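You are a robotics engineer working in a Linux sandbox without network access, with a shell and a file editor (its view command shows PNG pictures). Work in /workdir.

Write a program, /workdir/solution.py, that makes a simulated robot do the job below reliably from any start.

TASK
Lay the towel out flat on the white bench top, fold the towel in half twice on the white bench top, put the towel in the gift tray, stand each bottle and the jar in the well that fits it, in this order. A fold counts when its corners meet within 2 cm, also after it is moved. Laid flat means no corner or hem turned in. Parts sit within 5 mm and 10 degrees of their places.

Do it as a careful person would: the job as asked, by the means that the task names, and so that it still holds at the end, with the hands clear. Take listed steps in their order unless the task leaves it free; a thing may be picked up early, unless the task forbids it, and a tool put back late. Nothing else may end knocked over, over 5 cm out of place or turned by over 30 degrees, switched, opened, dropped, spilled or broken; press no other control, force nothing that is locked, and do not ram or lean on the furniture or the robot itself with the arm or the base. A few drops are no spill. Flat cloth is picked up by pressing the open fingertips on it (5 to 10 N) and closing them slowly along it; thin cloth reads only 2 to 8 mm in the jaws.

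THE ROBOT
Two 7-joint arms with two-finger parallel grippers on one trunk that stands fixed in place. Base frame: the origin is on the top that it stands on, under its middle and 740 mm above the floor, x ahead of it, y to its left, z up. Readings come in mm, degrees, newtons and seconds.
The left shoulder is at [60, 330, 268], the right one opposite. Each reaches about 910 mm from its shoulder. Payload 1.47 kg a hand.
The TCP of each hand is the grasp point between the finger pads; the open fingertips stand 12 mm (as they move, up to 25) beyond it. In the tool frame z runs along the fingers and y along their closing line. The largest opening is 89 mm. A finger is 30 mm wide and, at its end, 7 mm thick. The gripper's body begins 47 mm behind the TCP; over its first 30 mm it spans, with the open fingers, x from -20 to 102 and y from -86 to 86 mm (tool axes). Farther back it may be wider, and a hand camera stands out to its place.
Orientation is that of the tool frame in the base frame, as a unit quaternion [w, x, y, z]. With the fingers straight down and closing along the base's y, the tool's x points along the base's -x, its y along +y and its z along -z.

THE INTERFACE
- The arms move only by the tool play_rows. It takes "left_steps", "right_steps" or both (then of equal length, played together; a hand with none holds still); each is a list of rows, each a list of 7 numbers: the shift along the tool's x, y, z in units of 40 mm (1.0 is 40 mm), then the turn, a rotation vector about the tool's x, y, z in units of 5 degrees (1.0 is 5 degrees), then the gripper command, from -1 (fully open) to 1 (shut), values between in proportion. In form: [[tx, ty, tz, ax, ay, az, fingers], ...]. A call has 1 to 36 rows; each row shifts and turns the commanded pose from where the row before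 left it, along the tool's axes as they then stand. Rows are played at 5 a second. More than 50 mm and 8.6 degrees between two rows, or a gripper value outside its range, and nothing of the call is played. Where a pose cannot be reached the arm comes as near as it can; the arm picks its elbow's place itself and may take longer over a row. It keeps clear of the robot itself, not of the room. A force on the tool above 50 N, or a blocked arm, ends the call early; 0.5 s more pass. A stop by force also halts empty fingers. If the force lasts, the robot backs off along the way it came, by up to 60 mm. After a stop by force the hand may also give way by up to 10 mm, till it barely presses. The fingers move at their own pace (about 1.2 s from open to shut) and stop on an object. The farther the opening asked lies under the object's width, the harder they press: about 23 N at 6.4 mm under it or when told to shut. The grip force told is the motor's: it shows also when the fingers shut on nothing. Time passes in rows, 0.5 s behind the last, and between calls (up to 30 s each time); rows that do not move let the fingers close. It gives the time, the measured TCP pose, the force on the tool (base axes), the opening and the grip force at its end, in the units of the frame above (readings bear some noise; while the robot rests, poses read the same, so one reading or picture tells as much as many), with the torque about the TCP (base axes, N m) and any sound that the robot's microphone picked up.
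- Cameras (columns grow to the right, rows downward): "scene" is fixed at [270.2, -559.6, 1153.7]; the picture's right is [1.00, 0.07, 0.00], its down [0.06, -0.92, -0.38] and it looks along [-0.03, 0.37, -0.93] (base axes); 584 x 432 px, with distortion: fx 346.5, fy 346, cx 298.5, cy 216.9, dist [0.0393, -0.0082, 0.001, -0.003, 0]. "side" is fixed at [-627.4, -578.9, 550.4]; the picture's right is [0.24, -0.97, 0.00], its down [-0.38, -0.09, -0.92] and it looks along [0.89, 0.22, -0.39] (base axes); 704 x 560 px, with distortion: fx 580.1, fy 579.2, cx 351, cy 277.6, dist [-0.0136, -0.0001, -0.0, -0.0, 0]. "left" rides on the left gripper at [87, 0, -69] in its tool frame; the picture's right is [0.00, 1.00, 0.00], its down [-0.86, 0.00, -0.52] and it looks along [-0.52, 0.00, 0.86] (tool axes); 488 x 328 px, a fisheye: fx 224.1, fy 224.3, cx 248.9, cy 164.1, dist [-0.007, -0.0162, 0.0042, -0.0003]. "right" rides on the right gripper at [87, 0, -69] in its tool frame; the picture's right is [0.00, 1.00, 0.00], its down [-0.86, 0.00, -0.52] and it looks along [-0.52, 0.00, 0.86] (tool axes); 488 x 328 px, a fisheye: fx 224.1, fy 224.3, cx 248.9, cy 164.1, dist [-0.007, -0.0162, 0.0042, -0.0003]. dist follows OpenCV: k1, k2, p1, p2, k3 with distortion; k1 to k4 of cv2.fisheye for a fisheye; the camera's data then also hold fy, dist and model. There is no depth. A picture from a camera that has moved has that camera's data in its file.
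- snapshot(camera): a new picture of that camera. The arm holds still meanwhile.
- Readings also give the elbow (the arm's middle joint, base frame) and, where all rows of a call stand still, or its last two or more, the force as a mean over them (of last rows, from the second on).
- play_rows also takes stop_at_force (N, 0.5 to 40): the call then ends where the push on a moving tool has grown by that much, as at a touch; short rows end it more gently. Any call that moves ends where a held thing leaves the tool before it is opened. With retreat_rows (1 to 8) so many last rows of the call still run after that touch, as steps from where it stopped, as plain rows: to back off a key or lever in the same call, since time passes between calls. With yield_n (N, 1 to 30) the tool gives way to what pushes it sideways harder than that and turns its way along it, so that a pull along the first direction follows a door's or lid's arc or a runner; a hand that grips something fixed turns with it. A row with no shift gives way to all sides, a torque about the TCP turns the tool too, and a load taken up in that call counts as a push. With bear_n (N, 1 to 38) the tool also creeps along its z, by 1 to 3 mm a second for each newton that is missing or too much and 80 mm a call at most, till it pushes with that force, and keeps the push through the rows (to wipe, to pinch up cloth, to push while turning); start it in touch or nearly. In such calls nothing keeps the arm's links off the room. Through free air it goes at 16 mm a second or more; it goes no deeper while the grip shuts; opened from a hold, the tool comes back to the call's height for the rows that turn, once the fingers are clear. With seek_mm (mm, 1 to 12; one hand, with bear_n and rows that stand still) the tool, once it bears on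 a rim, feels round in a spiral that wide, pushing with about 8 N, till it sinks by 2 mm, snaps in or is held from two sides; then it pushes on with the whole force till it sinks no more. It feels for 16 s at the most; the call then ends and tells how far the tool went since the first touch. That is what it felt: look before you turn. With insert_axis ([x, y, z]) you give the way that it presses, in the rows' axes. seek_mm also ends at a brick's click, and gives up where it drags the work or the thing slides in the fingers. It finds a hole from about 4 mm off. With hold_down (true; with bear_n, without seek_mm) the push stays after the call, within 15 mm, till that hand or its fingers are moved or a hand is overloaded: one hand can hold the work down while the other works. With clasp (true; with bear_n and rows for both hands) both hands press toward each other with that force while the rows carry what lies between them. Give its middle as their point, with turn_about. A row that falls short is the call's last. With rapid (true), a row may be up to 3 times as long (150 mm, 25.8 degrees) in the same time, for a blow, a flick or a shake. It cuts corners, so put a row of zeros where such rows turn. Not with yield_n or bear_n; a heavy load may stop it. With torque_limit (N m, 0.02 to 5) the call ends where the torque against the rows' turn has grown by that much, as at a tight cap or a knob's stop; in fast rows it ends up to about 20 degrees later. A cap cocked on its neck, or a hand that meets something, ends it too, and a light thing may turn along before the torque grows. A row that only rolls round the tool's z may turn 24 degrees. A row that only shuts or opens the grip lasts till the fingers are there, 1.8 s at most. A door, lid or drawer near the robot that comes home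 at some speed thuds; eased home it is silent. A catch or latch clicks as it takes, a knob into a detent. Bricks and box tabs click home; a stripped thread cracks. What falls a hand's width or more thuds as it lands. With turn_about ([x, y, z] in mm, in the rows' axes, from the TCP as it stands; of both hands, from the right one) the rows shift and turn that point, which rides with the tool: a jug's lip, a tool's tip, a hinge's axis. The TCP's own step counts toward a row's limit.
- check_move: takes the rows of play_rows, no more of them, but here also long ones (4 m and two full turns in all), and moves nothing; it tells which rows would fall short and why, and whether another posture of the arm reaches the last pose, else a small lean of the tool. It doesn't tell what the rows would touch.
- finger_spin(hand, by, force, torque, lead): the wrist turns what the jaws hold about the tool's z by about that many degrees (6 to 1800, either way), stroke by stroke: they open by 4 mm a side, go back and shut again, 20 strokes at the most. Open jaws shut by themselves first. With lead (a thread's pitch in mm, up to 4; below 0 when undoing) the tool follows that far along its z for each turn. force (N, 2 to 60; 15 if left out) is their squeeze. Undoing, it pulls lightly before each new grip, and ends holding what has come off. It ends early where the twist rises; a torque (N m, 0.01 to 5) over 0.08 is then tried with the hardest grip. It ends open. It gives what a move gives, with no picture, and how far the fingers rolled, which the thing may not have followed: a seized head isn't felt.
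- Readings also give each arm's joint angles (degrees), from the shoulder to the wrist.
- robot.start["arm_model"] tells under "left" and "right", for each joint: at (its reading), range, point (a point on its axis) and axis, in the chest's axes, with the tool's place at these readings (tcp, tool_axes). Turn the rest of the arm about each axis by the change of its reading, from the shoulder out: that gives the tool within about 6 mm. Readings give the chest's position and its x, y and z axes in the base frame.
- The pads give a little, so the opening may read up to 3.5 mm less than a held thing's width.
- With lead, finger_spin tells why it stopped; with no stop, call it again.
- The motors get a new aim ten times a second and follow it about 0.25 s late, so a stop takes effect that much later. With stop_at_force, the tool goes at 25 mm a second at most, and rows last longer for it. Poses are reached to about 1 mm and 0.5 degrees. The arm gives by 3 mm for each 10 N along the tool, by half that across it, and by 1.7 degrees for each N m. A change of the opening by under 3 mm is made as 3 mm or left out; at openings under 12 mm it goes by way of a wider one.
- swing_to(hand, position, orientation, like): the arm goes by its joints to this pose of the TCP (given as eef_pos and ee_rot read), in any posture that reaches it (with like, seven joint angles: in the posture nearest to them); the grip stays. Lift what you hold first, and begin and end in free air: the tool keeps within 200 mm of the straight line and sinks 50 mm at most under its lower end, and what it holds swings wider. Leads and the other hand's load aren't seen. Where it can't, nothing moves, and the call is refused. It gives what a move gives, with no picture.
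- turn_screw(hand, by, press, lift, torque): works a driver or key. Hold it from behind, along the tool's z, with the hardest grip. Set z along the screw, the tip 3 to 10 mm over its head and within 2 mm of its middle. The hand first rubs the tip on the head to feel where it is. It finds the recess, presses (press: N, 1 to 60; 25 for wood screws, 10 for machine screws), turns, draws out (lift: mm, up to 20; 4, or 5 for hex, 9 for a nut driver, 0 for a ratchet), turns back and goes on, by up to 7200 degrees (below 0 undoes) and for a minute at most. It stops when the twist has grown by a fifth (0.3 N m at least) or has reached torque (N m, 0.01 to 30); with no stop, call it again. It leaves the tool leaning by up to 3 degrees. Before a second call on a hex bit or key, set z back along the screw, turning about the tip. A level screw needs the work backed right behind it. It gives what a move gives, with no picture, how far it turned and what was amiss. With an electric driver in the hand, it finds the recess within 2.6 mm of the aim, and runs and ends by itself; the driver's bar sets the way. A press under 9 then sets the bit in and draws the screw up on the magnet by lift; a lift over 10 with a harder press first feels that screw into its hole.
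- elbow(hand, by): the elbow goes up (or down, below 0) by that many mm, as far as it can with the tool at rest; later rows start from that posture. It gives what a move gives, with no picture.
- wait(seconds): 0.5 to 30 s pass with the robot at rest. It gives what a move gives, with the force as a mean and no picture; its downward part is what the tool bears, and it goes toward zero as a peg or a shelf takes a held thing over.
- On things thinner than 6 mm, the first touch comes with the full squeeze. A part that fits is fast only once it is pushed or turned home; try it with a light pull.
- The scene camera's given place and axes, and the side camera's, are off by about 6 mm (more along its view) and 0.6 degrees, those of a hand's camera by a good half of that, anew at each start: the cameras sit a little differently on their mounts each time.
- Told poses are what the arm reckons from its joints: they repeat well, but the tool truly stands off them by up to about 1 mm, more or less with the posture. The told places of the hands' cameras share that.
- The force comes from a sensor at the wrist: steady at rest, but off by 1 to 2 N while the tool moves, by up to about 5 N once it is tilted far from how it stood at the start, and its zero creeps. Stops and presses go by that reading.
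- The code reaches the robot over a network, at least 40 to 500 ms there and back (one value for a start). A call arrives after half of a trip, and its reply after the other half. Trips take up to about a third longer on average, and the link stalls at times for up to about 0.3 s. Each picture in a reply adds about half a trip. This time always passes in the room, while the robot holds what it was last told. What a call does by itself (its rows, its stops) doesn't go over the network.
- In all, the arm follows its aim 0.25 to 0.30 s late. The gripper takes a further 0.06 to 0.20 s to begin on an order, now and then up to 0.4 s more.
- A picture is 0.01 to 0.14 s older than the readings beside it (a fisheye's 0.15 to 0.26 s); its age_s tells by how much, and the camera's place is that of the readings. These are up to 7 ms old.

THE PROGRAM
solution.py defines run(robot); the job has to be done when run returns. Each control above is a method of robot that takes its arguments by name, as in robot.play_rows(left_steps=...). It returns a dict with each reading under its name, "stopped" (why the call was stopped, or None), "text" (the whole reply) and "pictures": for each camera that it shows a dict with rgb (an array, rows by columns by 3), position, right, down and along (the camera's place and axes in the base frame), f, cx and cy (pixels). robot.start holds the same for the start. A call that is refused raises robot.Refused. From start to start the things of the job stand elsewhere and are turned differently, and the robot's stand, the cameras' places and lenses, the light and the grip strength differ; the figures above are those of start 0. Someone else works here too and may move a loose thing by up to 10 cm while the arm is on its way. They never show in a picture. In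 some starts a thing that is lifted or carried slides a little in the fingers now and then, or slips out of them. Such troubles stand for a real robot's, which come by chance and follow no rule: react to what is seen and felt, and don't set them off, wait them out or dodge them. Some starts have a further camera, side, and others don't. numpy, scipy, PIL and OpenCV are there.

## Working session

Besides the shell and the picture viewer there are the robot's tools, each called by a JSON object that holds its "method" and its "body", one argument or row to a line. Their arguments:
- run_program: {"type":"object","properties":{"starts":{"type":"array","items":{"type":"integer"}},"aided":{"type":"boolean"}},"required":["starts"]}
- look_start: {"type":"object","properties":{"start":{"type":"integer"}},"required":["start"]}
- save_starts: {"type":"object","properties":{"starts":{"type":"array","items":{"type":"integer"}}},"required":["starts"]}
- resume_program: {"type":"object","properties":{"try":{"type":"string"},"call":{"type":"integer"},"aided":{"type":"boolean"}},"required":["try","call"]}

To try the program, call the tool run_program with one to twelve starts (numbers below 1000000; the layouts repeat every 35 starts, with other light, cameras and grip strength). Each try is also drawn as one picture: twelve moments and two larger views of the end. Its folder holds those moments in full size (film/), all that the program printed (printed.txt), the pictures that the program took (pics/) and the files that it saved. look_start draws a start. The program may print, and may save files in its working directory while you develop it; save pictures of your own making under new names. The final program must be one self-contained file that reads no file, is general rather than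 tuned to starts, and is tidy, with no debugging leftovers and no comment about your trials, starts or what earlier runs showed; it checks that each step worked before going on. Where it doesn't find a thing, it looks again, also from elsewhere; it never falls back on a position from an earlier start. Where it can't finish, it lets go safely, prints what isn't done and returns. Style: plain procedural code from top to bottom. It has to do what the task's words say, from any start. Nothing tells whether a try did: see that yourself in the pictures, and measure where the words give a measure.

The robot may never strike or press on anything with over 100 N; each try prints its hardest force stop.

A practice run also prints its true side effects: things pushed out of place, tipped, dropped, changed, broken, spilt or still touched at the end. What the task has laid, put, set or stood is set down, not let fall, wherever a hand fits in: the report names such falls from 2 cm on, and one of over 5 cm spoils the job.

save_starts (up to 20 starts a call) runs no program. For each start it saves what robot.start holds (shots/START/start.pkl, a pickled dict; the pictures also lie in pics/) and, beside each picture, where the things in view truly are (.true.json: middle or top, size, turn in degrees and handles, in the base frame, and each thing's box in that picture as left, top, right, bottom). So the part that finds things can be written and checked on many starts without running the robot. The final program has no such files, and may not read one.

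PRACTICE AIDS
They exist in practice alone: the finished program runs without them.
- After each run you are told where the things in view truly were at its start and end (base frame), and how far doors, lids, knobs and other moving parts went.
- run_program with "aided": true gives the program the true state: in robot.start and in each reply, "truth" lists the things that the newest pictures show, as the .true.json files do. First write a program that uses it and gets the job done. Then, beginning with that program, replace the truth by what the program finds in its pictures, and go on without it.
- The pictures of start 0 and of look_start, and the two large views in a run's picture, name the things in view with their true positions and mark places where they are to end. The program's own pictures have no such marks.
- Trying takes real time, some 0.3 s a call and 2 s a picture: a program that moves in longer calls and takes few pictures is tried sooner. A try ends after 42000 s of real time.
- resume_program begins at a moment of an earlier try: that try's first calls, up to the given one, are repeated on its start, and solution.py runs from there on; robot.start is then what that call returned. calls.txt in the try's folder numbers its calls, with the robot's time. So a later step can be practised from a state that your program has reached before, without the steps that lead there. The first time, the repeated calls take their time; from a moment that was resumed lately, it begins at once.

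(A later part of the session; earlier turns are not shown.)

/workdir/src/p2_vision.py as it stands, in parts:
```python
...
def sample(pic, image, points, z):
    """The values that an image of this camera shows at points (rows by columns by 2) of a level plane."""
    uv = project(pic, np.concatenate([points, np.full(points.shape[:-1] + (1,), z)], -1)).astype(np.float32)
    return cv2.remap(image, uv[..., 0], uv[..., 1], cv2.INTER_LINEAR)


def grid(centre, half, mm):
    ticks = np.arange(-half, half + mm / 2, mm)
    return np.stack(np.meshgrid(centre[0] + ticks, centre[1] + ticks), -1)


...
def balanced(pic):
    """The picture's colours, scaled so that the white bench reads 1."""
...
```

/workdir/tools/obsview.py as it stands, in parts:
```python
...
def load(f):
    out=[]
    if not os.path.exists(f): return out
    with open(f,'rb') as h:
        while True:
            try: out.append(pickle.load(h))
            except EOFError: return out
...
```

```bash
cd /workdir; cat src/p5_flatten.py src/p6_fold.py
```

```text
# ---------------------------------------------------------------- laying the towel flat

TOUCH_Z = 28.0      # height of the TCP when the shut fingertips rest on one layer of cloth
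TIP_INSET = 16.0    # how far inside a corner the middle of the jaws is set
PINCH_GAP = 46.0


def bench_margin(points, from_columns=200):
    """How far these points are inside the free part of the bench: left of the tray and away from the arms' columns."""
    along, across = to_frame(known["bench"], points)
    columns = [np.linalg.norm(points - SHOULDER[hand][:2], axis=-1).min() - from_columns for hand in HANDS]
    return min((BENCH_SIZE[0] / 2 - abs(along)).min(), (BENCH_SIZE[1] / 2 - abs(across)).min(), *columns,
               (to_frame(known["tray"], points)[1] - TRAY_SIDE).min(), np.linalg.norm(points, axis=-1).min() - 150)


def outline_of(frame, width, depth):
    """The corners of a cloth in a frame: far left, far right, near left, near right."""
    return to_base(frame, np.array([1, 1, -1, -1]) * depth / 2, np.array([1, -1, 1, -1]) * width / 2)


def place_for(width, depth):
    """A frame for a cloth of this size, with room round it and each half within one hand's reach."""
    if (width, depth) not in known["places"]:
        best = (-np.inf, None)
        for x, y, angle in itertools.product(range(340, 501, 20), range(-100, 301, 20), range(-45, 46, 15)):
            frame = np.array([x, y, angle], float)
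            corners = outline_of(frame, width, depth)
            margin = bench_margin(corners) - 20
            for hand, own in (("left", corners[0::2]), ("right", corners[1::2])):
                radii = np.linalg.norm(own - SHOULDER[hand][:2], axis=1)
                margin = min(margin, 690 - radii.max())
            margin = min(margin, BENCH_SIZE[0] / 2 - 60 - to_frame(known["bench"], corners)[0].max())
            score = min(margin, 40) - 0.3 * abs(angle) - 0.05 * np.hypot(x - 410, y)
            best = max(best, (score, frame), key=lambda entry: entry[0])
        known["places"][width, depth] = best[1]
    return known["places"][width, depth]


def pinch(grips, gap=PINCH_GAP, force=7):
    """Press the open fingertips on the cloth at these poses and close them slowly. True if each hand has cloth."""
    travel({hand: at_height(p, 130) for hand, p in grips.items()}, {hand: gap for hand in grips}, 130)
    go({hand: [at_height(p, 60)] for hand, p in grips.items()})
    move({hand: [p] for hand, p in grips.items()}, step=14)
    openings = np.concatenate([np.full(4, gap), np.linspace(gap, 0, 10), np.zeros(2)])
    for _ in range(3):
        stopped = play({hand: np.tile(pose_of(hand), (len(openings), 1)) for hand in grips},
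                       {hand: openings for hand in grips}, bear_n=force)
        if not let_slip(stopped):
            break
        openings = np.concatenate([np.linspace(max(gap_of(hand) for hand in grips), 0, 8), np.zeros(2)])
    go({hand: [at_height(pose_of(hand), pose_of(hand)[2] + 25)] for hand in grips})
    return holding(grips)


def holding(hands):
    return all(gap_of(hand) > 1.2 for hand in hands)


def let_go(hands, gap=PINCH_GAP):
    """Open the fingers where they are and lift them clear."""
    set_fingers({hand: gap for hand in hands}, 4)
    go({hand: [at_height(pose_of(hand), pose_of(hand)[2] + 30), at_height(pose_of(hand), 150)] for hand in hands})


def put_down(hands):
    """Lower whatever cloth the hands still have onto the bench and let it go."""
    if any(holding([hand]) for hand in hands):
        go({hand: [at_height(pose_of(hand), 100)] for hand in hands})
        move({hand: [at_height(pose_of(hand), TOUCH_Z + 8)] for hand in hands}, step=12, stop_at_force=5)
    let_go(hands)


def tip_grips(hand, corner):
    """The two poses that take a corner with one finger on the bench before its tip and one on the cloth."""
    point = corner["tip"] + TIP_INSET * direction(corner["inward"])
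    return [pose(point, TOUCH_Z + 5, unwound(hand, point, corner["inward"] + turn)) for turn in (90, -90)]


def grip_margin(hand, grip):
    over_tray = to_frame(known["tray"], grip)[1] - TRAY_SIDE - 30
    return min(way_margin({hand: [grip, at_height(grip, 130)]}), over_tray)


def slant(depth, lead):
    """(distance left to go, height) along the way down that draws a hanging cloth of this depth out on the bench.

    The slant is flatter by lead where the cloth first touches down, which keeps its lower end from turning under.
    """
    low = TOUCH_Z + 5
    return [(depth + 10 + lead, depth + 40), (0.65 * depth, low + 0.62 * depth), (25, low + 12), (0, low)]


def plan_one_hand(corner):
    """The best way for one hand to hang the towel from this corner and draw it out across the bench."""
    frame = place_for(540, 200)
    plans = []
    for hand, lead, end, shift in itertools.product(HANDS, (110, 55, 0, -60), (270, 230, 190), (0, -40)):
        line = [(to_base(frame, shift, SIDE[hand] * (back - end)), z) for back, z in slant(TOWEL_DIAGONAL + 10, lead)]
        for grip in tip_grips(hand, corner):
            yaw = unwound(hand, line[-1][0], frame[2] + 90 * SIDE[hand] + wrap(grip[3] - corner["inward"]))
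            way = [at_height(grip, 200)] + [pose(point, z, yaw) for point, z in line]
            margin = min(grip_margin(hand, grip), way_margin({hand: way}), bench_margin(line[0][0]) - 30)
            score = 10 * min(margin, 5) + lead / 2 + end / 2 + shift / 4 - abs(yaw - grip[3]) / 10
            plans.append((score, margin, hand, grip, way))
    return max(plans, key=lambda plan: plan[0])[1:]


def spread_with_one_hand(hand, grip, way):
    """Hang the towel from one point and draw it out. Returns where it lies then, if it was held to the end."""
    if not pinch({hand: grip}):
        return let_go([hand])
    go({hand: way[:2]})
    shake = [at_height(way[1], way[1][2] - drop) for drop in (45, 90, 45, 0, 45, 90, 45, 0, 0, 0, 0)]
    go({hand: shake}, step=49)
    go({hand: way[2:]}, step=35)
    kept = holding([hand])
    let_go([hand])
    if kept:
        drawn = way[-1][:2] - way[1][:2]
        return {"centre": way[-1][:2] - 230 * unit(drawn), "axis": heading(drawn), "held": [way[-1][:2]], "span": 0}


def side_by_side(frame, along, span, z, yaws):
    """Poses of both hands, span apart across a frame."""
    return {hand: pose(to_base(frame, along, SIDE[hand] * span / 2), z, frame[2] + yaws[hand]) for hand in HANDS}


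def joined(steps):
    return {hand: [step[hand] for step in steps] for hand in steps[0]}


def laying_way(frame, span, depth, trail, yaws, lead):
    """Both hands come down at a slant, so that the hanging cloth is drawn out toward the side trail of them."""
    return joined([side_by_side(frame, trail * (back + 11 - depth / 2), span, z, yaws) for back, z in slant(depth, lead)])


def plan_laying(span, size, trail, yaws):
    """The frame and the way that lay a hanging cloth of this size (width, depth) with the longest lead."""
    plans = []
    for side, lead, shift in itertools.product((trail, -trail), range(90, -150, -30), range(-60, 81, 20)):
        frame = place_for(*size).copy()
        frame[:2] = to_base(frame, shift, 0)
        way = laying_way(frame, span, size[1], side, yaws, lead)
        margin = min(way_margin(way), bench_margin(outline_of(frame, *size)) - 25)
        plans.append((10 * min(margin, 0) + lead - abs(shift) / 4 + 100 * (side == trail), frame, way))
    return max(plans, key=lambda plan: plan[0])[1:]


def plan_two_hands(a, b):
    """The best way for two hands to take these corners and hold them up side by side, or None."""
    frame = place_for(TOWEL_LONG, TOWEL_SHORT)
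    plans = []
    for corners in ({"left": a, "right": b}, {"left": b, "right": a}):
        line = heading(corners["left"]["tip"] - corners["right"]["tip"])
        if abs(wrap(line - 90)) > 105:
            continue
        turn = wrap(frame[2] + 90 - line)
        leans = {hand: wrap(corners[hand]["inward"] - line - 90 - 90 * SIDE[hand]) for hand in HANDS}
        for pair in itertools.product(*(tip_grips(hand, corners[hand]) for hand in HANDS)):
            grips = dict(zip(HANDS, pair))
            span = np.linalg.norm(pair[0][:2] - pair[1][:2])
            middle = (pair[0][:2] + pair[1][:2]) / 2
            yaws = {hand: grips[hand][3] + turn - frame[2] + np.clip(leans[hand], -45, 45) - leans[hand]
                    for hand in HANDS}
            steps = []
            for part in (0.25, 0.5, 0.75, 1):
                here = np.array([*(middle + part * (to_base(frame, -100, 0) - middle)), line - 90 + part * turn])
                steps.append(side_by_side(here, 0, span - 10, 30 + 460 * min(1, 0.15 + part), yaws))
                for hand in HANDS:
                    steps[-1][hand][3] = grips[hand][3] + part * (frame[2] + yaws[hand] - grips[hand][3])
            lift = joined(steps)
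            margin = min(way_margin({hand: [grips[hand], *lift[hand]] for hand in HANDS}),
                         *(grip_margin(hand, grips[hand]) for hand in HANDS))
            laid = max(way_margin(laying_way(frame, 410, TOWEL_SHORT, trail, yaws, 0)) for trail in (1, -1))
            trail = 1 if leans["left"] > leans["right"] else -1
            plans.append((min(margin, 25) + min(laid, 25) - abs(turn) / 20, margin, grips, lift, yaws, trail))
    best = max(plans, key=lambda plan: plan[0], default=None)
    return best[2:] if best and best[1] > 0 else None


def pull_taut(frame, along, z, yaws):
    """Move the hands apart until the cloth between them is taut. Returns how far apart they are then."""
    def tension():
        return (force_on("right") - force_on("left"))[:2] @ direction(frame[2] + 90) / 2

    known["reading"] = known["robot"].wait(seconds=0.5)
    slack = tension()
    for _ in range(4):
        stopped = move(joined([side_by_side(frame, along, 505, z, yaws)]), step=10, stop_at_force=2.0)
        known["reading"] = known["robot"].wait(seconds=0.5)
        if not stopped or not holding(HANDS) or tension() - slack > 0.7:
            break
    span = np.linalg.norm(pose_of("left")[:2] - pose_of("right")[:2])
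    return span - 4 - 4 * max(tension() - slack, 0)


def spread_with_two_hands(grips, lift, yaws, trail):
    """Hang the towel taut between two points and lay it down. Returns where it lies, if it was held to the end."""
    if not pinch(grips):
        return put_down(HANDS)
    go(lift)
    span = pull_taut(place_for(TOWEL_LONG, TOWEL_SHORT), -100, lift["left"][-1][2], yaws) if holding(HANDS) else 0
    if not holding(HANDS):
        return put_down(HANDS)
    size = (TOWEL_SHORT, TOWEL_LONG) if span < 320 else (TOWEL_LONG, TOWEL_SHORT) if span < 440 else (TOWEL_DIAGONAL, 225)
    frame, way = plan_laying(span, size, trail, yaws)
    go({hand: way[hand][:1] * 6 for hand in HANDS}, step=30)
    go(way, step=30)
    kept = holding(HANDS)
    let_go(HANDS)
    if kept:
        return {"centre": frame[:2], "axis": frame[2] + (90 if span > 320 else 0),
                "held": [way[hand][-1][:2] for hand in HANDS], "span": span}


def edge_between(a, b):
    """'long' or 'short' if two corners look like the ends of that edge of the towel, else None."""
    gap = b["tip"] - a["tip"]
    length = np.linalg.norm(gap)
    aims = [max((way @ unit(gap) * sign, run) for run, way in corner["edges"]) for corner, sign in ((a, 1), (b, -1))]
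    aligned = [cosine > 0.96 for cosine, _ in aims]
    seen = sum(run for cosine, run in aims if cosine > 0.96)
    if all(aligned) or seen > 0.55 * length:
        if TOWEL_SHORT + 35 < length < TOWEL_LONG + 25:
            return "long"
        if abs(length - TOWEL_SHORT) < 35:
            return "short"
    return None


def ranked_pairs(corners, last):
    """Pairs of corners, the most promising first."""
    pairs = []
    for a, b in itertools.combinations(corners, 2):
        edge = edge_between(a, b)
        length = np.linalg.norm(a["tip"] - b["tip"])
        worth = {"long": 3.0, "short": 1.2, None: 0.2 if length > TOWEL_LONG + 25 else 0.5 + length / 600}[edge]
        if last and last["span"] and a["held"] and b["held"]:
            worth *= 0.05
        elif last and last["span"] > TOWEL_LONG and not a["held"] and not b["held"]:
            worth *= 0.2
        pairs.append((worth * a["trust"] * b["trust"], a, b))
    return sorted(pairs, key=lambda pair: -pair[0])


def flat_corners(towel):
    """The four corners, in order round the outline, if the towel lies flat with nothing turned in; else None."""
    corners = [corner for corner in corners_of(towel) if abs(corner["angle"] - 90) < 25]
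    if len(corners) != 4 or not towel["whole"]:
        return None
    tips = np.array([corner["tip"] for corner in corners])
    sides = np.linalg.norm(np.roll(tips, -1, 0) - tips, axis=1)
    wanted = np.roll([TOWEL_LONG, TOWEL_SHORT] * 2, int(sides[0] < sides[1]))
    shape = tips.astype(np.float32)
    astray = max(abs(cv2.pointPolygonTest(shape, tuple(point), True)) for point in towel["outline"][::5])
    flat = abs(sides - wanted).max() < 15 and astray < 12 and towel["area"] > 0.95 * TOWEL_LONG * TOWEL_SHORT
    return corners if flat else None


def spread_once(towel, last, attempt):
    """Take the best two corners, or else the best one, and spread the towel from them."""
    corners = corners_of(towel)
    for corner in corners:
        corner["held"] = bool(last) and any(np.linalg.norm(corner["tip"] - p) < 50 for p in last["held"])
        corner["trust"] = max(corner["likeness"], 0.3 * (corner["held"] and corner["angle"] < 110))
    for worth, a, b in ranked_pairs(corners, last)[:6]:
        plan = plan_two_hands(a, b) if worth > 0.06 else None
        if plan:
            return spread_with_two_hands(*plan)
    for corner in corners:
        corner["worth"] = corner["likeness"] * (0.3 if corner["held"] else 1) + (150 - corner["angle"]) / 600
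    middle = {"tip": towel["centre"], "inward": 37.0 * attempt, "worth": 0}
    for corner in sorted(corners + [middle], key=lambda c: -c["worth"]):
        margin, *plan = plan_one_hand(corner)
        if margin > 0:
            return spread_with_one_hand(*plan)
    raise Trouble("no part of the towel is within reach")


def lay_flat():
    """Spread the towel until it lies flat where both hands can fold it. Returns the plan for that fold."""
    last = None
    for attempt in range(14):
        towel = look_at_towel(last["centre"], last["axis"]) if last else look_at_towel()
        if flat_corners(towel) and plan_first_fold(towel["outline"]):
            outline = measure_towel(towel)
            plan = None if outline is None else plan_first_fold(outline)
            if plan:
                return plan
            last = None
        else:
            last = spread_once(towel, last, attempt)
    raise Trouble("the towel would not lie flat")
# ---------------------------------------------------------------- the first fold
# The towel is lifted by its long middle line and laid down as a strip, open side toward the robot. The strip's right
# end comes to rest on the tray's rim, where a finger fits under it for the second fold.

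CREASE_INSET = 20.0     # how far inside the cloth's edge a hand takes the crease
TILT = 35.0
OVERHANG = 15.0         # how far the strip's end is to stand out beyond the rim's inner face


def measure_towel(towel):
    """A towel's outline, corrected by a view from the opposite side, which cancels the camera's offset on its mount."""
    yaws = [pose_of(towel["hand"])[3] + 180 + turn for turn in (0, 20, -20)]
    pic = look_down(towel["centre"], towel["picture"]["position"][2], yaws, [towel["hand"]])[1]
    other = towel_in(pic, towel["centre"])
    if other is None or np.linalg.norm(other["centre"] - towel["centre"]) > 25:
        return None
    return towel["outline"] + ((other["centre"] - towel["centre"]) / 2 if other["whole"] else 0)


def middle_line(outline):
    """The frame and the length of the line that joins the middles of the towel's short edges."""
    axis, ends = long_axis(outline), []
    for end in (1, -1):
        corners = [outline[(outline @ (end * direction(axis) + direction(axis + side))).argmax()] for side in (90, -90)]
        ends.append(outline[np.linalg.norm(outline - np.mean(corners, axis=0), axis=1).argmin()])
    return np.array([*np.mean(ends, axis=0), heading(ends[0] - ends[1]) - 90]), np.linalg.norm(ends[0] - ends[1])


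def on_crease(frame, along, z, hold, tilt=0.0):
    """Poses of both hands on a line across a frame: wrists splayed apart, fingers tilted toward the far side."""
    poses = side_by_side(frame, along - 25 * np.sin(np.radians(tilt)), hold["span"], z, hold["yaws"])
    for hand in HANDS:
        sense = np.sin(np.radians(hold["yaws"][hand]))
        poses[hand][4:] = -hold["splay"] * SIDE[hand] * sense, -tilt * sense
        poses[hand][:2] += SIDE[hand] * 25 * np.sin(np.radians(hold["splay"])) * direction(frame[2] + 90)
    return poses


def drawn_back(p, distance, upward=0.0):
    """A pose moved back along its fingers, and along its closing line toward the upper finger."""
    axes = tool_axes(p[3:])
    return np.array([*(p[:3] - distance * axes[:, 2] + upward * np.sign(axes[2, 1]) * axes[:, 1]), *p[3:]])


def crease_holds(frame, span):
    """The ways in which two hands can take the ends of the line across a frame's middle."""
    for flip, cameras, splay in itertools.product((0, 180), ((90, -90), (-90, -90), (90, 90)), (0, 8, 16)):
        turned = np.array([*frame[:2], wrap(frame[2] + flip)])
        if abs(turned[2]) < 115:
            yaws = {hand: unwound(hand, to_base(turned, 0, SIDE[hand] * span / 2), turned[2] + yaw) - turned[2]
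                    for hand, yaw in zip(HANDS, cameras)}
            yield {"frame": turned, "span": span, "splay": splay, "yaws": yaws}


def folding_way(hold, target):
    """Lift the crease until both halves hang, carry it to the target, lay the halves down together and draw back.

    The hems first sweep the bench almost level, which turns them all the same way. The hands' tilt takes up the
    length by which the upper half would otherwise overhang the lower. The right hand stays higher by the rim.
    """
    half = TOWEL_SHORT / 2
    steps = ((half + 50, half + 54, 10), (half + 50, half + 34, 24), (half - 30, half - 14, 24), (25, 48, 24),
             (0, TOUCH_Z + 7, 24))
    down = []
    for back, z, higher in steps:
        down.append(on_crease(target, half / 2 - back - 20, z, hold, -TILT))
        down[-1]["right"][2] += higher
    clear = {hand: drawn_back(p, 50, 10) for hand, p in down[-1].items()}
    return joined([on_crease(hold["frame"], 0, half + 65, hold), *down, clear, on_crease(target, half / 2, 160, hold)])


def plan_first_fold(outline):
    """The hold and the way that fold a flat towel onto the rim, or None if the hands cannot do it from there."""
    frame, length = middle_line(outline)
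    tray, plans = known["tray"], []
    for hold in crease_holds(frame, length - 2 * CREASE_INSET):
        taking = way_margin(joined([on_crease(hold["frame"], 0, z, hold) for z in (TOUCH_Z, 130)]))
        for along in range(-60, 61, 15) if taking > 0 else ():
            target = np.array([*to_base(tray, along, RIM_INSIDE - OVERHANG - 7 + length / 2), tray[2]])
            way = folding_way(hold, target)
            margin = min(taking, way_margin(way))
            plans.append((min(margin, 20) - hold["splay"] / 3 - abs(along + 30) / 15, margin, hold, way))
    best = max(plans, key=lambda plan: plan[0], default=None)
    return best[2:] if best and best[1] > 0 else None


def open_over_lower_finger(hands, gap):
    """Open tilted hands so that the lower finger stays where it is."""
    parts = np.array([0.3, 0.6, 1, 1, 1])
    play({hand: np.array([drawn_back(pose_of(hand), 0, part * (gap - gap_of(hand)) / 2) for part in parts]) for hand in hands},
         {hand: gap_of(hand) + parts * (gap - gap_of(hand)) for hand in hands})


def look_from_right(point, height, z):
    """The towel's outline at the height z, seen by the right hand from above a point, as (along, across) the tray."""
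    pic = look_down(point, height, [known["tray"][2]], ["right"])[1]
    if to_frame(known["tray"], point)[1] < 150 and not tray_unmoved(pic):
        look_at_tray()
    towel = towel_in(pic, point, 450, z)
    return np.empty((0, 2)) if towel is None else np.column_stack(to_frame(known["tray"], towel["outline"]))


def strip_is_even(outline):
    """Whether an outline, in the tray's frame, is that of a towel whose long edges lie on each other."""
    if not len(outline) or abs(np.ptp(outline[:, 1]) - TOWEL_LONG) > 35:
        return False
    stations = outline[:, 1].max() - np.arange(20, 300, 20)
    widths = [np.ptp(outline[abs(outline[:, 1] - station) < 3, 0]) for station in stations]
    return TOWEL_SHORT / 2 - 12 < min(widths) and max(widths) < TOWEL_SHORT / 2 + 11


def fold_first(hold, way):
    """Fold the flat towel into a strip. Returns how far along the tray it lies, or None if it came out wrong."""
    if not pinch(on_crease(hold["frame"], 0, TOUCH_Z + 6, hold), 50):
        return put_down(HANDS)
    go({hand: way[hand][:2] + way[hand][2:3] * 4 for hand in HANDS}, step=28)
    go({hand: way[hand][3:6] for hand in HANDS}, step=48)
    open_over_lower_finger(HANDS, 24)
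    go({hand: way[hand][6:] for hand in HANDS}, step=25)
    middle = (way["left"][-1][:2] + way["right"][-1][:2]) / 2 - TOWEL_SHORT / 4 * direction(known["tray"][2])
    outline = look_from_right(middle, 400, 6.0)
    return outline[:, 0].mean() if strip_is_even(outline) else None
```

```bash
cd /workdir; cat src/p8_containers.py; cat dev/f0.py; nproc; free -g; cat runs/070_start4/log.txt; cat runs/071_start4/log.txt
```

```text
# ---------------------------------------------------------------- standing the containers in their wells

CARRY_RISE = 120.0      # a container lifted by this much passes over the others
JAW_PLAY = 16.0         # how much wider than a container the jaws are opened


def hand_points(gap):
    """Points all over the fingers, their links, the body and the camera, in the tool frame."""
    boxes = [(-15, 15, gap / 2, gap / 2 + 12, -15, 25), (-16, 16, gap / 2, gap / 2 + 28, -47, -15),
             (-20, 20, 0, 86, -77, -47), (20, 102, 0, 30, -90, -47), (-45, 45, 0, 45, -100, -77)]
    points = np.array([point for box in boxes for point in itertools.product(
        *(np.linspace(low, high, int((high - low) / 15) + 2) for low, high in zip(box[::2], box[1::2])))])
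    return np.vstack([points, points * [1, -1, 1]])


def container_clearance(p, gap, standing):
    """How far the hand in this pose stays from containers, given by name as (frame, height of its foot)."""
    points = p[:3] + hand_points(gap) @ tool_axes(p[3:]).T
    margins = [50.0]
    for name, (frame, floor) in standing.items():
        kind = CONTAINERS[name]
        beside = np.linalg.norm(points[:, :2] - frame[:2], axis=1) - kind["body"][0] / 2 - 2
        margins.append(np.maximum(beside, points[:, 2] - floor - kind["height"]).min())
    return min(margins)


def off_the_column(p, radius=260):
    """A pose of the right hand, moved forward if it is nearer to its column than this."""
    x, y = SHOULDER["right"][:2]
    return np.array([max(p[0], x + np.sqrt(radius ** 2 - (p[1] - y) ** 2)), *p[1:]]) if abs(p[1] - y) < radius else p


def well_of(name):
    return np.array([*to_base(known["tray"], *known["wells"][name]), known["tray"][2] + 90])


def look_at_container(name, point, floor=0.0):
    """The container's frame from close above a point, or None; the others in view are noted too."""
    outward = bearing("right", point)
    yaws = [outward + turn for turn in range(-150, 151, 30)]
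    pic = look_down(point[:2], floor + CONTAINERS[name]["height"] + 200, yaws, ["right"])[1]
    for other, (frame, foot) in known["standing"].items():
        seen = cap_in(pic, other, frame[:2], 130, foot) if other != name else None
        if seen is not None:
            known["standing"][other] = (seen, foot)
    return cap_in(pic, name, point[:2], 200, floor)


def container_guesses(name):
    """Places where a container may stand: where it was seen, what the fixed camera shows, then views from above."""
    if name in known["standing"]:
        yield known["standing"][name][0]
    yield cap_in(picture("scene"), name, known["bench"][:2], 760)
    for along, across in ((0, -200), (-220, -130), (170, -150), (-220, 60), (0, 150)):
        point = to_base(known["tray"], along, across)
        yaws = [bearing("right", point) + turn for turn in range(-120, 121, 40)]
        yield cap_in(look_down(point, 430, yaws, ["right"])[1], name, point, 330)
        yield cap_in(picture("scene"), name, known["bench"][:2], 760)


def find_container(name):
    """Note where a container stands, from close above. False if it is not to be seen standing."""
    for guess in container_guesses(name):
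        frame = None if guess is None else look_at_container(name, guess)
        if frame is not None:
            known["standing"][name] = (frame, 0.0)
            return True
    known["standing"].pop(name, None)
    return False


def over_well(name, well, yaw, grip):
    """The pose that has a container, held as in grip, seated in its well."""
    return pose(well, TRAY_FLOOR + grip[2], unwound("right", well, yaw), grip[4])


def plan_transfer(name):
    """Ways to take a container and seat it, the best first: (margin, grip, width between the jaws, yaw at the well)."""
    kind, frame, well = CONTAINERS[name], known["standing"][name][0], well_of(name)
    others = {other: place for other, place in known["standing"].items() if other != name}

    def margin_at(p, width):
        way = [p, at_height(p, p[2] + CARRY_RISE)]
        return min(way_margin({"right": way + [off_the_column(way[1])]}), container_clearance(p, width + JAW_PLAY, others))

    plans = []
    for pitch in (0, -12, 12, -24, 24, -33):
        height = kind["grip"] + 15 * abs(np.sin(np.radians(pitch)))
        seats = {}
        for turn in range(0, 360, 15 if is_round(name) else 90):
            width = kind["body"][int(turn % 180 == 0)]
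            seats[turn] = margin_at(over_well(name, well, well[2] + turn, pose(well, height, 0, pitch)), width)
        for turn in seats:
            width = kind["body"][int(turn % 180 == 0)]
            grip = pose(frame, height, unwound("right", frame, frame[2] + turn), pitch)
            seat = max((other for other in seats if is_round(name) or (other - turn) % 180 == 0),
                       key=lambda other: min(seats[other], 15) - abs(wrap(2 * other)) / 90
                       - abs(unwound("right", well, well[2] + other) - grip[3]) / 200)
            margin = min(margin_at(grip, width), seats[seat])
            score = min(margin, 15) - abs(pitch) / 5 - width / 6 - abs(grip[3] - bearing("right", frame)) / 100
            plans.append((score, margin, grip, width, well[2] + seat))
    return [plan[1:] for plan in sorted(plans, key=lambda plan: -plan[0])]


def take_container(name):
    """Grip a container and lift it. Returns its grip, its width and the yaw at its well, or None."""
    for margin, grip, width, yaw in plan_transfer(name)[:8]:
        hover = at_height(grip, CONTAINERS[name]["height"] + 48)
        above = at_height(grip, grip[2] + CARRY_RISE)
        if margin > -5:
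            travel({"right": off_the_column(above)}, {"right": WIDEST})
            if reachable("right", [above, hover, grip]):
                break
    else:
        raise Trouble(f"the {name} is out of reach")
    go({"right": [above, hover]})
    before = known["standing"][name][0]
    frame = cap_in(picture("right"), name, before[:2], 50)
    taken = frame is not None and np.linalg.norm(frame[:2] - before[:2]) < 8
    if taken:
        grip[:2] = frame[:2]
        go({"right": [at_height(grip, hover[2])] * 2}, {"right": width + JAW_PLAY})
        taken = move({"right": [grip]}, step=10, stop_at_force=3) is None
    if taken:
        set_fingers({"right": width - 7}, 6)
        taken = abs(gap_of("right") - width + 1) < 4
        if not taken:
            set_fingers({"right": width + JAW_PLAY}, 3)
    grip = pose_of("right")
    above = at_height(grip, above[2])
    go({"right": [at_height(grip, min(grip[2] + 20, above[2])), above, off_the_column(above)]}, step=25)
    return (grip, width, yaw) if taken else None


def still_held(width):
    return gap_of("right") > width - 5


def look_at_well(name, grip, yaw):
    """Carry a container to where the camera sees its well beside it, and measure the well."""
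    for _ in range(3):
        well = well_of(name)
        view = at_height(over_well(name, well, yaw, grip), grip[2] + CARRY_RISE)
        camera = view[:3] + tool_axes(view[3:]) @ CAMERA_ON_TOOL
        ahead = (camera[2] - TRAY_HEIGHT) * np.tan(np.radians(grip[4] - 8))
        view[:2] += well[:2] - camera[:2] - ahead * direction(view[3])
        views = [view + part * np.array([*(well[:2] - view[:2]), 0, 0, 0, 0]) for part in (0, 0.3, 0.6, 1)]
        travel({"right": next((p for p in views if way_margin({"right": [p]}) > 5), views[-1])}, height=view[2])
        pic = picture("right")
        seen = well_in(pic, name)
        if seen is not None and np.linalg.norm(seen[:2] - well[:2]) < 6:
            return seen
        frame = tray_in(pic, known["tray"][:2], 330)
        known["tray"] = search_tray() if frame is None else frame
    return well_of(name) if seen is None else seen


def seat_container(name, grip, width, yaw):
    """Lower a held container into its well and let it go. True if it went in."""
    seated = over_well(name, look_at_well(name, grip, yaw), yaw, grip)
    if not still_held(width):
        return False
    go({"right": [at_height(seated, pose_of("right")[2]), at_height(seated, seated[2] + 45)]}, step=30)
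    for shift in [0, 0], [0, 0], [3, 0], [-3, 0], [0, 3], [0, -3]:
        aim = pose(to_base([*seated[:2], seated[3]], *shift), *seated[2:5])
        go({"right": [at_height(aim, pose_of("right")[2] + 4)]})
        move({"right": [at_height(aim, seated[2] - 4)]}, step=4, stop_at_force=3)
        if pose_of("right")[2] > seated[2] + 15 and still_held(width):
            down = tool_axes(seated[3:])[2] * -1
            play({"right": np.tile(pose_of("right"), (5, 1))}, bear_n=8, seek_mm=3, insert_axis=down.tolist())
        if pose_of("right")[2] < seated[2] + 15 or not still_held(width):
            break
    else:
        raise Trouble(f"the {name} does not go into its well")
    set_fingers({"right": width + JAW_PLAY}, 4)
    go({"right": [at_height(pose_of("right"), seated[2] + CARRY_RISE)]}, step=25)
    return True


def stands_in_well(name):
    well = well_of(name)
    frame = look_at_container(name, well, TRAY_FLOOR)
    return frame is not None and np.linalg.norm(frame[:2] - well[:2]) < 5


def stand_containers():
    """Stand the containers in their wells, the tallest first, which keeps the hand's body clear of the rest."""
    look_at_tray()
    for name in CONTAINERS:
        find_container(name)
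    for name in CONTAINERS:
        for _ in range(5):
            if not find_container(name):
                raise Trouble(f"the {name} is not to be seen standing")
            held = take_container(name)
            if held and seat_container(name, *held) and stands_in_well(name):
                known["standing"][name] = (well_of(name), TRAY_FLOOR)
                break
        else:
            raise Trouble(f"the {name} would not stand in its well")
def mism():
    c=np.array(truth('towel')['own_corners']); return [round(np.linalg.norm((c[i]-c[j])[:2])) for i,j in ((0,1),(2,3),(0,3),(1,2),(0,2),(1,3))]
def offs(F):
    c=np.array(truth('towel')['own_corners']); al,ac=to_frame(F,c); return np.round(np.column_stack([al,ac,c[:,2]])).astype(int).tolist()
def _old_fold2h(t,axis,depth,gap,after,opening):
    F,w=middle_line(t['outline'],axis); t0=_time.process_time(); hold,way,T=plan_fold(F,depth,w,after); log(F,w,hold,T,'cpu %.1f'%(_time.process_time()-t0))
    pinch(on_crease(hold['frame'],0,34,hold),gap); log(tw())
    go({h:way[h][:1]+way[h][1:2]*5 for h in HANDS},step=25); shot('left','h'); log(offs(T))
    pass
    go({h:way[h][2:5] for h in HANDS},step=48); shot('left','h'); log(offs(T),*[brief(h) for h in HANDS])
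    open_over_lower_finger(HANDS,opening); shot('left','h')
    go({h:way[h][5:] for h in HANDS},step=25); log(now(),offs(T),mism())
    return T
def jaw_pose(hand,point,z,inward,tilt,side,gap=0.,finger=0):
    p=pose(point,z,unwound(hand,point,inward+90*side),0,-tilt*side)
    length=25.3-55+np.sqrt(55**2-(gap/2-8.5)**2); t=np.radians(tilt); d=direction(inward)
    p[:3]-=length*np.array([*(d*np.sin(t)),-np.cos(t)])+finger*gap/2*np.array([*(d*np.cos(t)),np.sin(t)])
    return p
def raw(ways,gaps=None,**o):
    global hand_clearance
    keep=hand_clearance; hand_clearance=lambda a,b: 99
    try: return (play if o.pop("rows",0) else move)(ways,gaps,**o)
    finally: hand_clearance=keep
def edge_at(outline,point,way):
    """the outline's farthest point along way, near the line through point"""
    d=outline-point; near=abs(d@direction(way+90))<12
    return point+direction(way)*(d[near]@direction(way)).max()
def chk(hand,poses,gap=40):
    rows=in_rows({hand:[pose_of(hand),*poses]},400,40)[hand]
    r=known['robot'].check_move(**{hand+'_steps':as_steps(hand,rows,np.full(len(rows),gap))})
    log('  check',hand,r['every row is in reach'],'' if r['every row is in reach'] else r['text'][:400].replace('\n',' '))
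    return r['every row is in reach']
def fold_to(t,T,trail=-1,inset=20):
    F,w=middle_line(t['outline'],long_axis(t['outline'])+90)
    hold=crease_holds(F,w-2*inset)[0]; way=folding_way(hold,T,272,trail); log(F,w,hold,'margin %.0f'%way_margin(way))
    pinch(on_crease(hold['frame'],0,34,hold),50)
    go({h:way[h][:1]+way[h][1:2]*5 for h in HANDS},step=25)
    go({h:way[h][2:5] for h in HANDS},step=48); log(offs(T),*[brief(h) for h in HANDS])
    open_over_lower_finger(HANDS,24)
    go({h:way[h][5:] for h in HANDS},step=25); log(now(),offs(T),mism())
def spread():
    c=np.array(truth('towel')['own_corners'])[:,:2]; return round(np.linalg.norm(c[:,None]-c,axis=-1).max())
def rect(t):
    (x,y),(w,h),a=cv2.minAreaRect(t['outline'].astype(np.float32)); return np.array([x,y,max(w,h),min(w,h),wrap(2*(a if w>h else a+90))/2])
def top(c,z=330):
    hand,pic=look_down(np.array(c,float),z,(0,),['right']); record(pic,'hand','top',centre=np.array(c,float)); t=towel_in(pic,np.array(c,float),z=18.); log(now(),'top',rect(t),offs(np.zeros(3)),spread()); return t
2
               total        used        free      shared  buff/cache   available
Mem:               3           0           3           0           0           3
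Swap:              0           0           0
carry 35 [(-32, 200, 35), (-32, 160, 50), (-32, 50, 50), (-32, -25, 30), (-32, -42, 10)]
[c6 270s] gather True r [328, 28, 39, -91] gap 17.7/19N F[0, 0, 7] 14
 shut [[-99, 403, 3], [-107, 396, 4], [-99, 403, 14], [-94, 390, 29]]
   [-34.1, -26.8] [[-97, 141, 5], [-103, 132, 10], [-96, 139, 18], [-93, 129, 46]] 13
   [-31.3, -41.8] [[-97, 121, 5], [-99, 120, 19], [-94, 128, 36], [-91, 110, 58]] 18
 END [[-96, 121, 4], [-99, 120, 17], [-93, 129, 33], [-91, 112, 59]] 17
[c11 285s] #0 h ([[266, -78, 4], [263, -79, 17], [269, -70, 33], [271, -87, 59]], 0.26, 59.0)
 press r [330, -167, 37, -90] gap 80.8/0N F[0, -1, 2] [[-96, 123, 8], [-98, 121, 21], [-93, 128, 38], [-90, 107, 62]]
    [[-139, 81, 18], [-143, 74, 19], [-138, 78, 32], [-128, 61, 43]] 23
[c17 292s] #1 h ([[223, -118, 18], [219, -125, 19], [224, -121, 31], [234, -138, 43]], 0.25, 56.0)
    [[-140, -49, 8], [-136, -59, 9], [-137, -51, 18], [-119, -53, 34]] 21
[c19 295s] #2 h ([[222, -248, 8], [226, -258, 9], [225, -250, 18], [243, -252, 34]], 0.26, 40.0)
[c22 300s] packet True [-24.1, 0.5] [146.1, 218.4] fill 0.91 -7.5 true [-27.7, -2.6] 20
[[-141, -51, 8], [-136, -60, 9], [-138, -53, 18], [-121, -54, 34]]
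carry 35 [(-32, 200, 35), (-32, 160, 50), (-32, 50, 50), (-32, -25, 30), (-32, -42, 10)]
[c6 270s] gather True r [328, 29, 39, -91] gap 17.7/22N F[0, 0, 7] 14
 shut [[-99, 404, 3], [-106, 396, 4], [-99, 404, 14], [-94, 391, 29]]
   [-33.4, -26.3] [[-97, 138, 5], [-103, 131, 11], [-96, 138, 19], [-93, 129, 44]] 10
   [-31.7, -42.2] [[-96, 123, 10], [-100, 120, 20], [-94, 127, 36], [-91, 109, 59]] 18
 END [[-96, 122, 9], [-100, 120, 19], [-93, 128, 35], [-90, 111, 60]] 17
 press r [330, -166, 37, 90] gap 80.0/1N F[0, -1, 2] [[-96, 123, 13], [-99, 120, 23], [-93, 126, 39], [-89, 104, 65]]
    [[-26, 139, 45], [-29, 134, 51], [-19, 126, 69], [-21, 100, 77]] 39
    [[70, 74, 8], [70, 75, 14], [74, 61, 19], [59, 56, 33]] 22
[c19 303s] packet True [-36.9, 8.4] [149.2, 217.3] fill 0.91 -4.6 true [-35.7, 7.4] 22
[[70, 73, 8], [71, 74, 14], [74, 61, 19], [59, 56, 33]]
[c21 310s] #1 corner ([[432, -126, 8], [433, -125, 14], [436, -138, 19], [421, -143, 33]], 0.27, 33.0)
[c23 311s] #2 corner ([[432, -126, 8], [433, -125, 14], [436, -138, 19], [421, -143, 33]], 0.27, 33.0)
 stroke 50 22 18 28 [0.5, -0.5, 0.1] [[70, 73, 8], [71, 74, 14], [74, 61, 19], [59, 56, 33]] 22
 stroke 50 22 18 26 [0.0, -0.1, 0.2] [[72, 73, 8], [72, 74, 14], [75, 60, 19], [62, 55, 33]] 21
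 stroke 50 22 18 26 [0.4, -0.3, 0.0] [[73, 72, 8], [73, 73, 14], [77, 60, 19], [63, 56, 33]] 20
 stroke 50 22 18 24 [-0.2, -0.6, 0.2] [[87, 70, 8], [88, 71, 14], [90, 58, 19], [78, 55, 34]] 19
 stroke 55 22 21 22 [0.4, -0.6, 1.1] [[100, 69, 8], [100, 70, 14], [100, 56, 20], [96, 52, 37]] 18
[c40 343s] #3 corner ([[462, -130, 8], [462, -129, 14], [462, -143, 20], [458, -147, 37]], 0.27, 37.0)
[c42 344s] #4 corner ([[462, -130, 8], [462, -129, 14], [462, -143, 20], [458, -147, 37]], 0.27, 37.0)
[c44 347s] packet True [-10.2, 9.3] [149.8, 212.7] fill 0.92 -6.3 true [-5.7, 10.4] 18
[c50 359s]  slide [-21.8, -9.3, 6.3] [[81, 70, 8], [81, 71, 14], [82, 57, 20], [72, 55, 34]]
[c52 362s] packet True [-26.2, 1.2] [149.4, 217.9] fill 0.92 -2.2 true [-25.7, 2.4] 18
[c58 374s]  slide [-5.8, -1.2, 2.2] [[72, 73, 8], [72, 73, 14], [74, 60, 20], [63, 57, 34]]
[c60 377s] packet True [-33.0, -0.5] [149.0, 218.0] fill 0.92 0.0 true [-31.7, 1.4] 18
True [[72, 73, 8], [72, 73, 14], [74, 60, 20], [63, 57, 34]] 18
```

```bash
cd /workdir; cat tools/obsview.py; cat tools/last.sh; cat tools/crops.py; cat /tmp/t7.py; ls runs | tail -30; cat runs/058_start4/log.txt | head -60; cat runs/060_start4/log.txt
```

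```text
import sys,pickle,glob,os
exec(''.join(open(f).read() for f in sorted(glob.glob('/workdir/src/p[0-3]*.py'))))
def load(f):
    out=[]
    if not os.path.exists(f): return out
    with open(f,'rb') as h:
        while True:
            try: out.append(pickle.load(h))
            except EOFError: return out
# obsview.py out cols size tags(comma or all) rundirs[:i,j] ; each run starts a new row
if __name__=='__main__':
  out,cols,sz,tags=sys.argv[1],int(sys.argv[2]),int(sys.argv[3]),sys.argv[4].split(',')
  R=int(os.environ.get('R',290)); tiles=[]
  for d in sys.argv[5:]:
    d,_,sel=d.partition(':'); sel=[int(v) for v in sel.split(',')] if sel else None
    G=load(d+'/grips.pkl')
    for k,o in enumerate(load(d+'/obs.pkl')):
        if (tags!=['all'] and o['tag'] not in tags) or (sel and k not in sel): continue
        cam,t=o['cam'],o['truth']
        if o['tag']!='top':
            im=cam['rgb'].copy()
            if t:
                for i,c in enumerate(t['own_corners']): cv2.putText(im,str(i),tuple(int(v) for v in project(cam,c)),0,0.5,(255,255,0),1)
            if t and cam['model']!='fisheye':
                u,v=project(cam,t['centre']); r=130; im=cv2.getRectSubPix(im,(2*r,2*r),(float(u),float(v)))
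            else: im=im[:,80:408]
            im=cv2.resize(im,(sz,sz),interpolation=cv2.INTER_AREA)
        else:
            c=o['centre']; mm=2*R/sz
            im=sample(cam,balanced(cam),grid(c,R,mm),3.)[:sz,:sz]; im=np.ascontiguousarray(np.clip(im*215,0,255).astype(np.uint8).transpose(1,0,2)[::-1,::-1])
            px=lambda q:(int((c[1]+R-q[1])/mm),int((c[0]+R-q[0])/mm))
            if t:
                for i,q in enumerate(t['own_corners']): cv2.circle(im,px(q),2,(0,255,255),-1); cv2.putText(im,'%d'%i,px(q),0,0.4,(255,255,0),1)
            tw=towel_in(cam,c)
            for q in corners_of(tw) if tw else []:
                if q['likeness']>0.08: cv2.putText(im,'%d'%(q['likeness']*10),px(q['tip']-22*direction(q['inward'])+[-8,8]),0,0.4,(0,0,0),1)
            for i,g in G:
                if i==k:
                    for h,p in g.items(): cv2.line(im,px(p[:2]+23*direction(p[3]+90)),px(p[:2]-23*direction(p[3]+90)),(0,160,0) if h=='left' else (0,0,255),2)
        cv2.putText(im,'%s #%d %s %s'%(os.path.basename(d.rstrip('/')).replace('start',''),k,o['tag'],t and t['lies_open']),(2,12),0,0.42,(0,0,255),1)
        tiles.append(im)
    while len(tiles)%cols and not os.environ.get('FLOW'): tiles.append(np.zeros((sz,sz,3),np.uint8))
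  while len(tiles)%cols: tiles.append(np.zeros((sz,sz,3),np.uint8))
  cv2.imwrite(out,np.vstack([np.hstack(tiles[i:i+cols]) for i in range(0,len(tiles),cols)])[...,::-1])
#!/bin/bash
# last.sh [cols size R]: log and pictures of the newest run
cd /workdir; d=$(ls -d runs/* | tail -1); cut -c1-${W:-330} $d/log.txt | sed 's/np.float64//g'; FLOW=1 R=${3:-200} python3 tools/obsview.py view/a.png ${1:-5} ${2:-280} all $d
import glob,sys
from PIL import Image
d=sorted(glob.glob('runs/*'))[-1]; fs=sorted(glob.glob(d+'/pics/*.png'))[int(sys.argv[1]):int(sys.argv[2])]; W=Image.new('RGB',(360*min(4,len(fs)),240*((len(fs)+3)//4)))
for i,f in enumerate(fs):
    im=Image.open(f); W.paste((im.crop((180,170,480,370)) if 'side' in f else im.crop((100,10,400,210))).resize((360,240),Image.LANCZOS),(360*(i%4),240*(i//4)))
W.save('view/a.png')
import sys,pickle,glob; sys.path.insert(0,'tools')
import numpy as np, cv2
src=''.join(open(f).read()+'\n\n' for f in sorted(glob.glob('src/p*.py'))); exec(src)
import matplotlib; matplotlib.use('Agg'); import matplotlib.pyplot as plt
fig,ax=plt.subplots(3,4,figsize=(15,8)); ax=ax.ravel(); k=0
tray=np.array([361.7,-199.4,0])
for d in ('runs/067_start4','runs/071_start4'):
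    f=open(d+'/obs.pkl','rb')
    while True:
        try: o=pickle.load(f)
        except EOFError: break
        if k>=12: break
        pic=o['cam']; c=np.array(o['truth']['own_corners']); al,ac=to_frame(tray,c)
        xs=np.arange(20,120,0.5); ys=np.arange(ac[3]-35,ac[3]-10,1.)
        P=to_base(tray,xs[None]+0*ys[:,None],ys[:,None]+0*xs[None])
        for z,col in ((32,'r'),):
            v=sample(pic,pic['rgb'].astype(np.float32),P,z).mean(0)
            ax[k].plot(xs,v[:,0],'r',xs,v[:,1],'g',xs,v[:,2],'b')
        for a,s in zip(al,('k:','c:','m:','k-')): ax[k].plot([a,a],[0,150],s)
        ax[k].set_title('%s cam %s'%(d[5:8],np.int32([*to_frame(tray,pic['position']),pic['position'][2]])),fontsize=9); k+=1
plt.tight_layout(); plt.savefig('view/a.png',dpi=80)
042_start27
043_start27
044_start27
045_start27
046_start27
047_start27
048_start27
049_start27
050_start27
051_start27
052_start27
053_start27
054_start27
055_start4
056_start4
057_start4
058_start4
059_start4
060_start4
061_start4
062_start4
063_start4
064_start4
065_start4
066_start4
067_start4
068_start4
069_start4
070_start4
071_start4
[c3 6s] tray [363.8, -197.8, -0.1] ([360.0, -200.0, 13.0], -90.0, 0)
[c15 24s] mount [-1.0, -1.33, 6.68, -0.21, -0.15, -0.15] [[499.8, -193.5], [499.7, -133.7], [499.5, -262.9]]
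[c17 26s] tray [361.7, -199.4, -0.0] ([360.0, -200.0, 13.0], -90.0, 0)
[c20 30s] #0 look area 0.34 True ([[389, 316, 3], [444, 416, 3], [225, 452, 3], [351, 237, 4]], 0.33, 87.0)
[c25 44s]  pinch True l [231, 458, 54, -123] gap 3.2/22N F[0, 0, 0]
[c28 57s]  let_go l [400, -30, 34, 0] gap 3.2/22N F[0, 0, 0]
[c32 64s] #1 look area 0.65 True ([[413, 451, 3], [401, 244, 3], [413, -60, 3], [399, 111, 3]], 0.64, 19.0)
[c37 84s]  pinch True l [410, 437, 50, -11] gap 4.4/4N F[0, 0, 0] r [416, -49, 48, 175] gap 4.0/4N F[0, 0, 0]
[c41 90s]  span 498 l [340, 453, 490, -11] gap 4.4/4N F[0, -1, -1] r [340, -52, 490, 175] gap 4.0/4N F[0, 1, 0]
[c43 98s]  let_go l [521, 487, 33, -11] gap 4.0/3N F[0, -1, 0] r [521, -10, 32, 175] gap 3.6/4N F[0, 0, 1]
[c47 108s] #2 look area 0.61 True ([[540, 485, 3], [307, 351, 3], [531, -13, 16], [342, 138, 3]], 0.61, 24.0)
[c52 128s]  pinch True l [322, 348, 49, 79] gap 4.4/22N F[2, -3, 0] r [527, -5, 50, 18] gap 2.9/23N F[-2, 3, 0]
[c56 135s]  span 396 l [341, 403, 489, 45] gap 4.4/22N F[0, -3, 0] r [342, -2, 490, -14] gap 2.9/21N F[0, 2, -1]
[c58 143s]  let_go l [276, 400, 34, 45] gap 4.4/22N F[0, -1, 0] r [276, 1, 33, -14] gap 2.9/22N F[0, 0, 1]
[c62 150s] #3 look area 0.99 True ([[528, 435, 3], [255, 417, 3], [268, -5, 9], [536, 1, 13]], 0.99, 13.0)
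[c62 150s] plan1 ([396.8, 216.0, 1.6], [90.0, -90.0], 0, [38.0, 85.5]) [[166, 634, 3], [-107, 616, 3], [-94, 194, 9], [174, 200, 13]]
[c64 156s] plan1 ([397.0, 213.6, 1.6], [90.0, -90.0], 0, [38.0, 85.5]) [[166, 634, 3], [-107, 616, 3], [-94, 194, 9], [174, 200, 13]]
[c69 178s]  pinch True l [391, 409, 50, 92] gap 4.8/22N F[0, 0, 0] r [402, 19, 50, -89] gap 4.8/21N F[0, 0, 0]
[c75 193s] strip True len 444 w 137..141 [[-95, 496, 3], [-102, 489, 3], [-103, 65, 24], [-96, 78, 8]]
[c77 196s] end None [361.7, -199.4, -0.0] [[-95, 496, 3], [-102, 489, 3], [-103, 65, 24], [-96, 78, 8]]
[c77 196s] FOLD2 [[-95, 496, 3], [-102, 489, 3], [-103, 65, 24], [-96, 78, 8]] 431
[c8 209s]  slide [0.0, 10.1, 0.0] [[-95, 496, 3], [-102, 489, 3], [-105, 73, 37], [-99, 77, 19]]
[c16 224s]  slide [0.0, 5.9, 0.0] [[-95, 496, 3], [-102, 489, 3], [-105, 83, 45], [-98, 81, 27]]
[c18 227s] end [-107.0, 85.7] [361.7, -199.4, 0.0] [[-95, 496, 3], [-102, 489, 3], [-105, 83, 45], [-98, 81, 27]]
[c23 238s] take_end True r [326, -120, 52, 0] gap 4.8/22N F[0, 0, 0] [[-95, 496, 3], [-102, 489, 3], [-102, 97, 54], [-97, 88, 37]]
[c23 238s] landing [401.5, 20.0]
[c30 252s] FOLD2 [[-100, 405, 3], [-107, 398, 4], [-99, 406, 14], [-92, 397, 29]] 15
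[c32 254s] packet True [-34.2, 300.0] [145.9, 218.5] fill 0.93 89.3 true [-38.7, 300.4] 15
[c36 268s] gather True r [328, 170, 40, 89] gap 19.9/21N F[0, -1, 7] 18
[c41 285s] CARRY True [[24, 61, 8], [40, 62, 8], [69, 64, 9], [64, 58, 34]] 45
[c43 288s] packet True [-39.2, 6.8] [149.1, 212.3] fill 0.90 1.0 true [-34.7, 5.4] 45
[c49 300s]  slide [7.2, -6.8, -1.0] [[26, 57, 9], [47, 65, 8], [73, 61, 12], [68, 53, 35]]
[c51 303s] packet True [-31.4, -1.3] [146.8, 213.1] fill 0.93 2.2 true [-29.7, -1.6] 47
CENTRE True [[26, 57, 9], [47, 65, 8], [73, 61, 12], [68, 53, 35]] 47
```

View /workdir/start0/pics/000_scene.png

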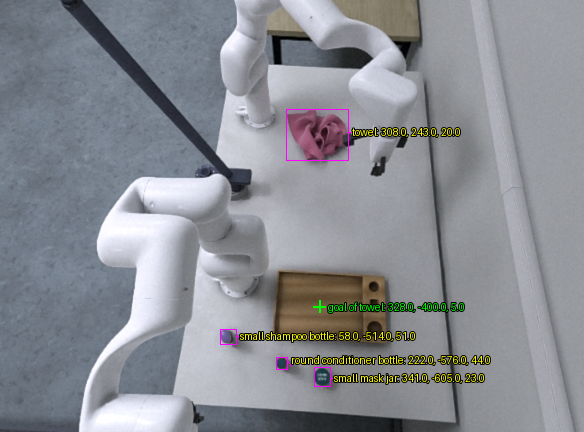

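```bash
cd /workdir; cat > /tmp/t7.py <<'E'
import sys,pickle,glob; sys.path.insert(0,'tools')
from obsview import *
tray=np.array([361.7,-199.4,0]); tiles=[]
for d in ('runs/060_start4','runs/067_start4','runs/070_start4','runs/071_start4'):
    for o in load(d+'/obs.pkl'):
        pic=o['cam']
        if pic['model']!='fisheye' or not o['truth']: continue
        c=np.array(o['truth']['own_corners'])
        if np.ptp(c[:,:2],axis=0).max()>60: continue
        top=c[c[:,2].argmax()]; mid=(c[:,:2].mean(0)*0.6+0.4*np.array(o['truth']['centre'][:2]))
        R=70; sz=280; mm=2*R/sz
        im=sample(pic,balanced(pic),grid(mid,R,mm),top[2]-5)[:sz,:sz]; im=np.ascontiguousarray(np.clip(im*330,0,255).astype(np.uint8).transpose(1,0,2)[::-1,::-1])
        for i,q in enumerate(c):
            q=pic['position']+(q-pic['position'])*(top[2]-5-pic['position'][2])/(q[2]-pic['position'][2])
            cv2.circle(im,(int((mid[1]+R-q[1])/mm),int((mid[0]+R-q[0])/mm)),2,(0,255,255) if c[i,2]<top[2] else (255,255,0),-1)
        cv2.putText(im,'%s cam %s'%(d[5:8],np.int32(pic['position']-[*mid,0]).tolist()),(2,12),0,0.42,(0,0,255),1); tiles.append(im)
cols=5
while len(tiles)%cols: tiles.append(np.zeros_like(tiles[0]))
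cv2.imwrite('view/a.png',np.vstack([np.hstack(tiles[i:i+cols]) for i in range(0,len(tiles),cols)])[...,::-1])
E
python3 /tmp/t7.py
```

```text
(no output)
```

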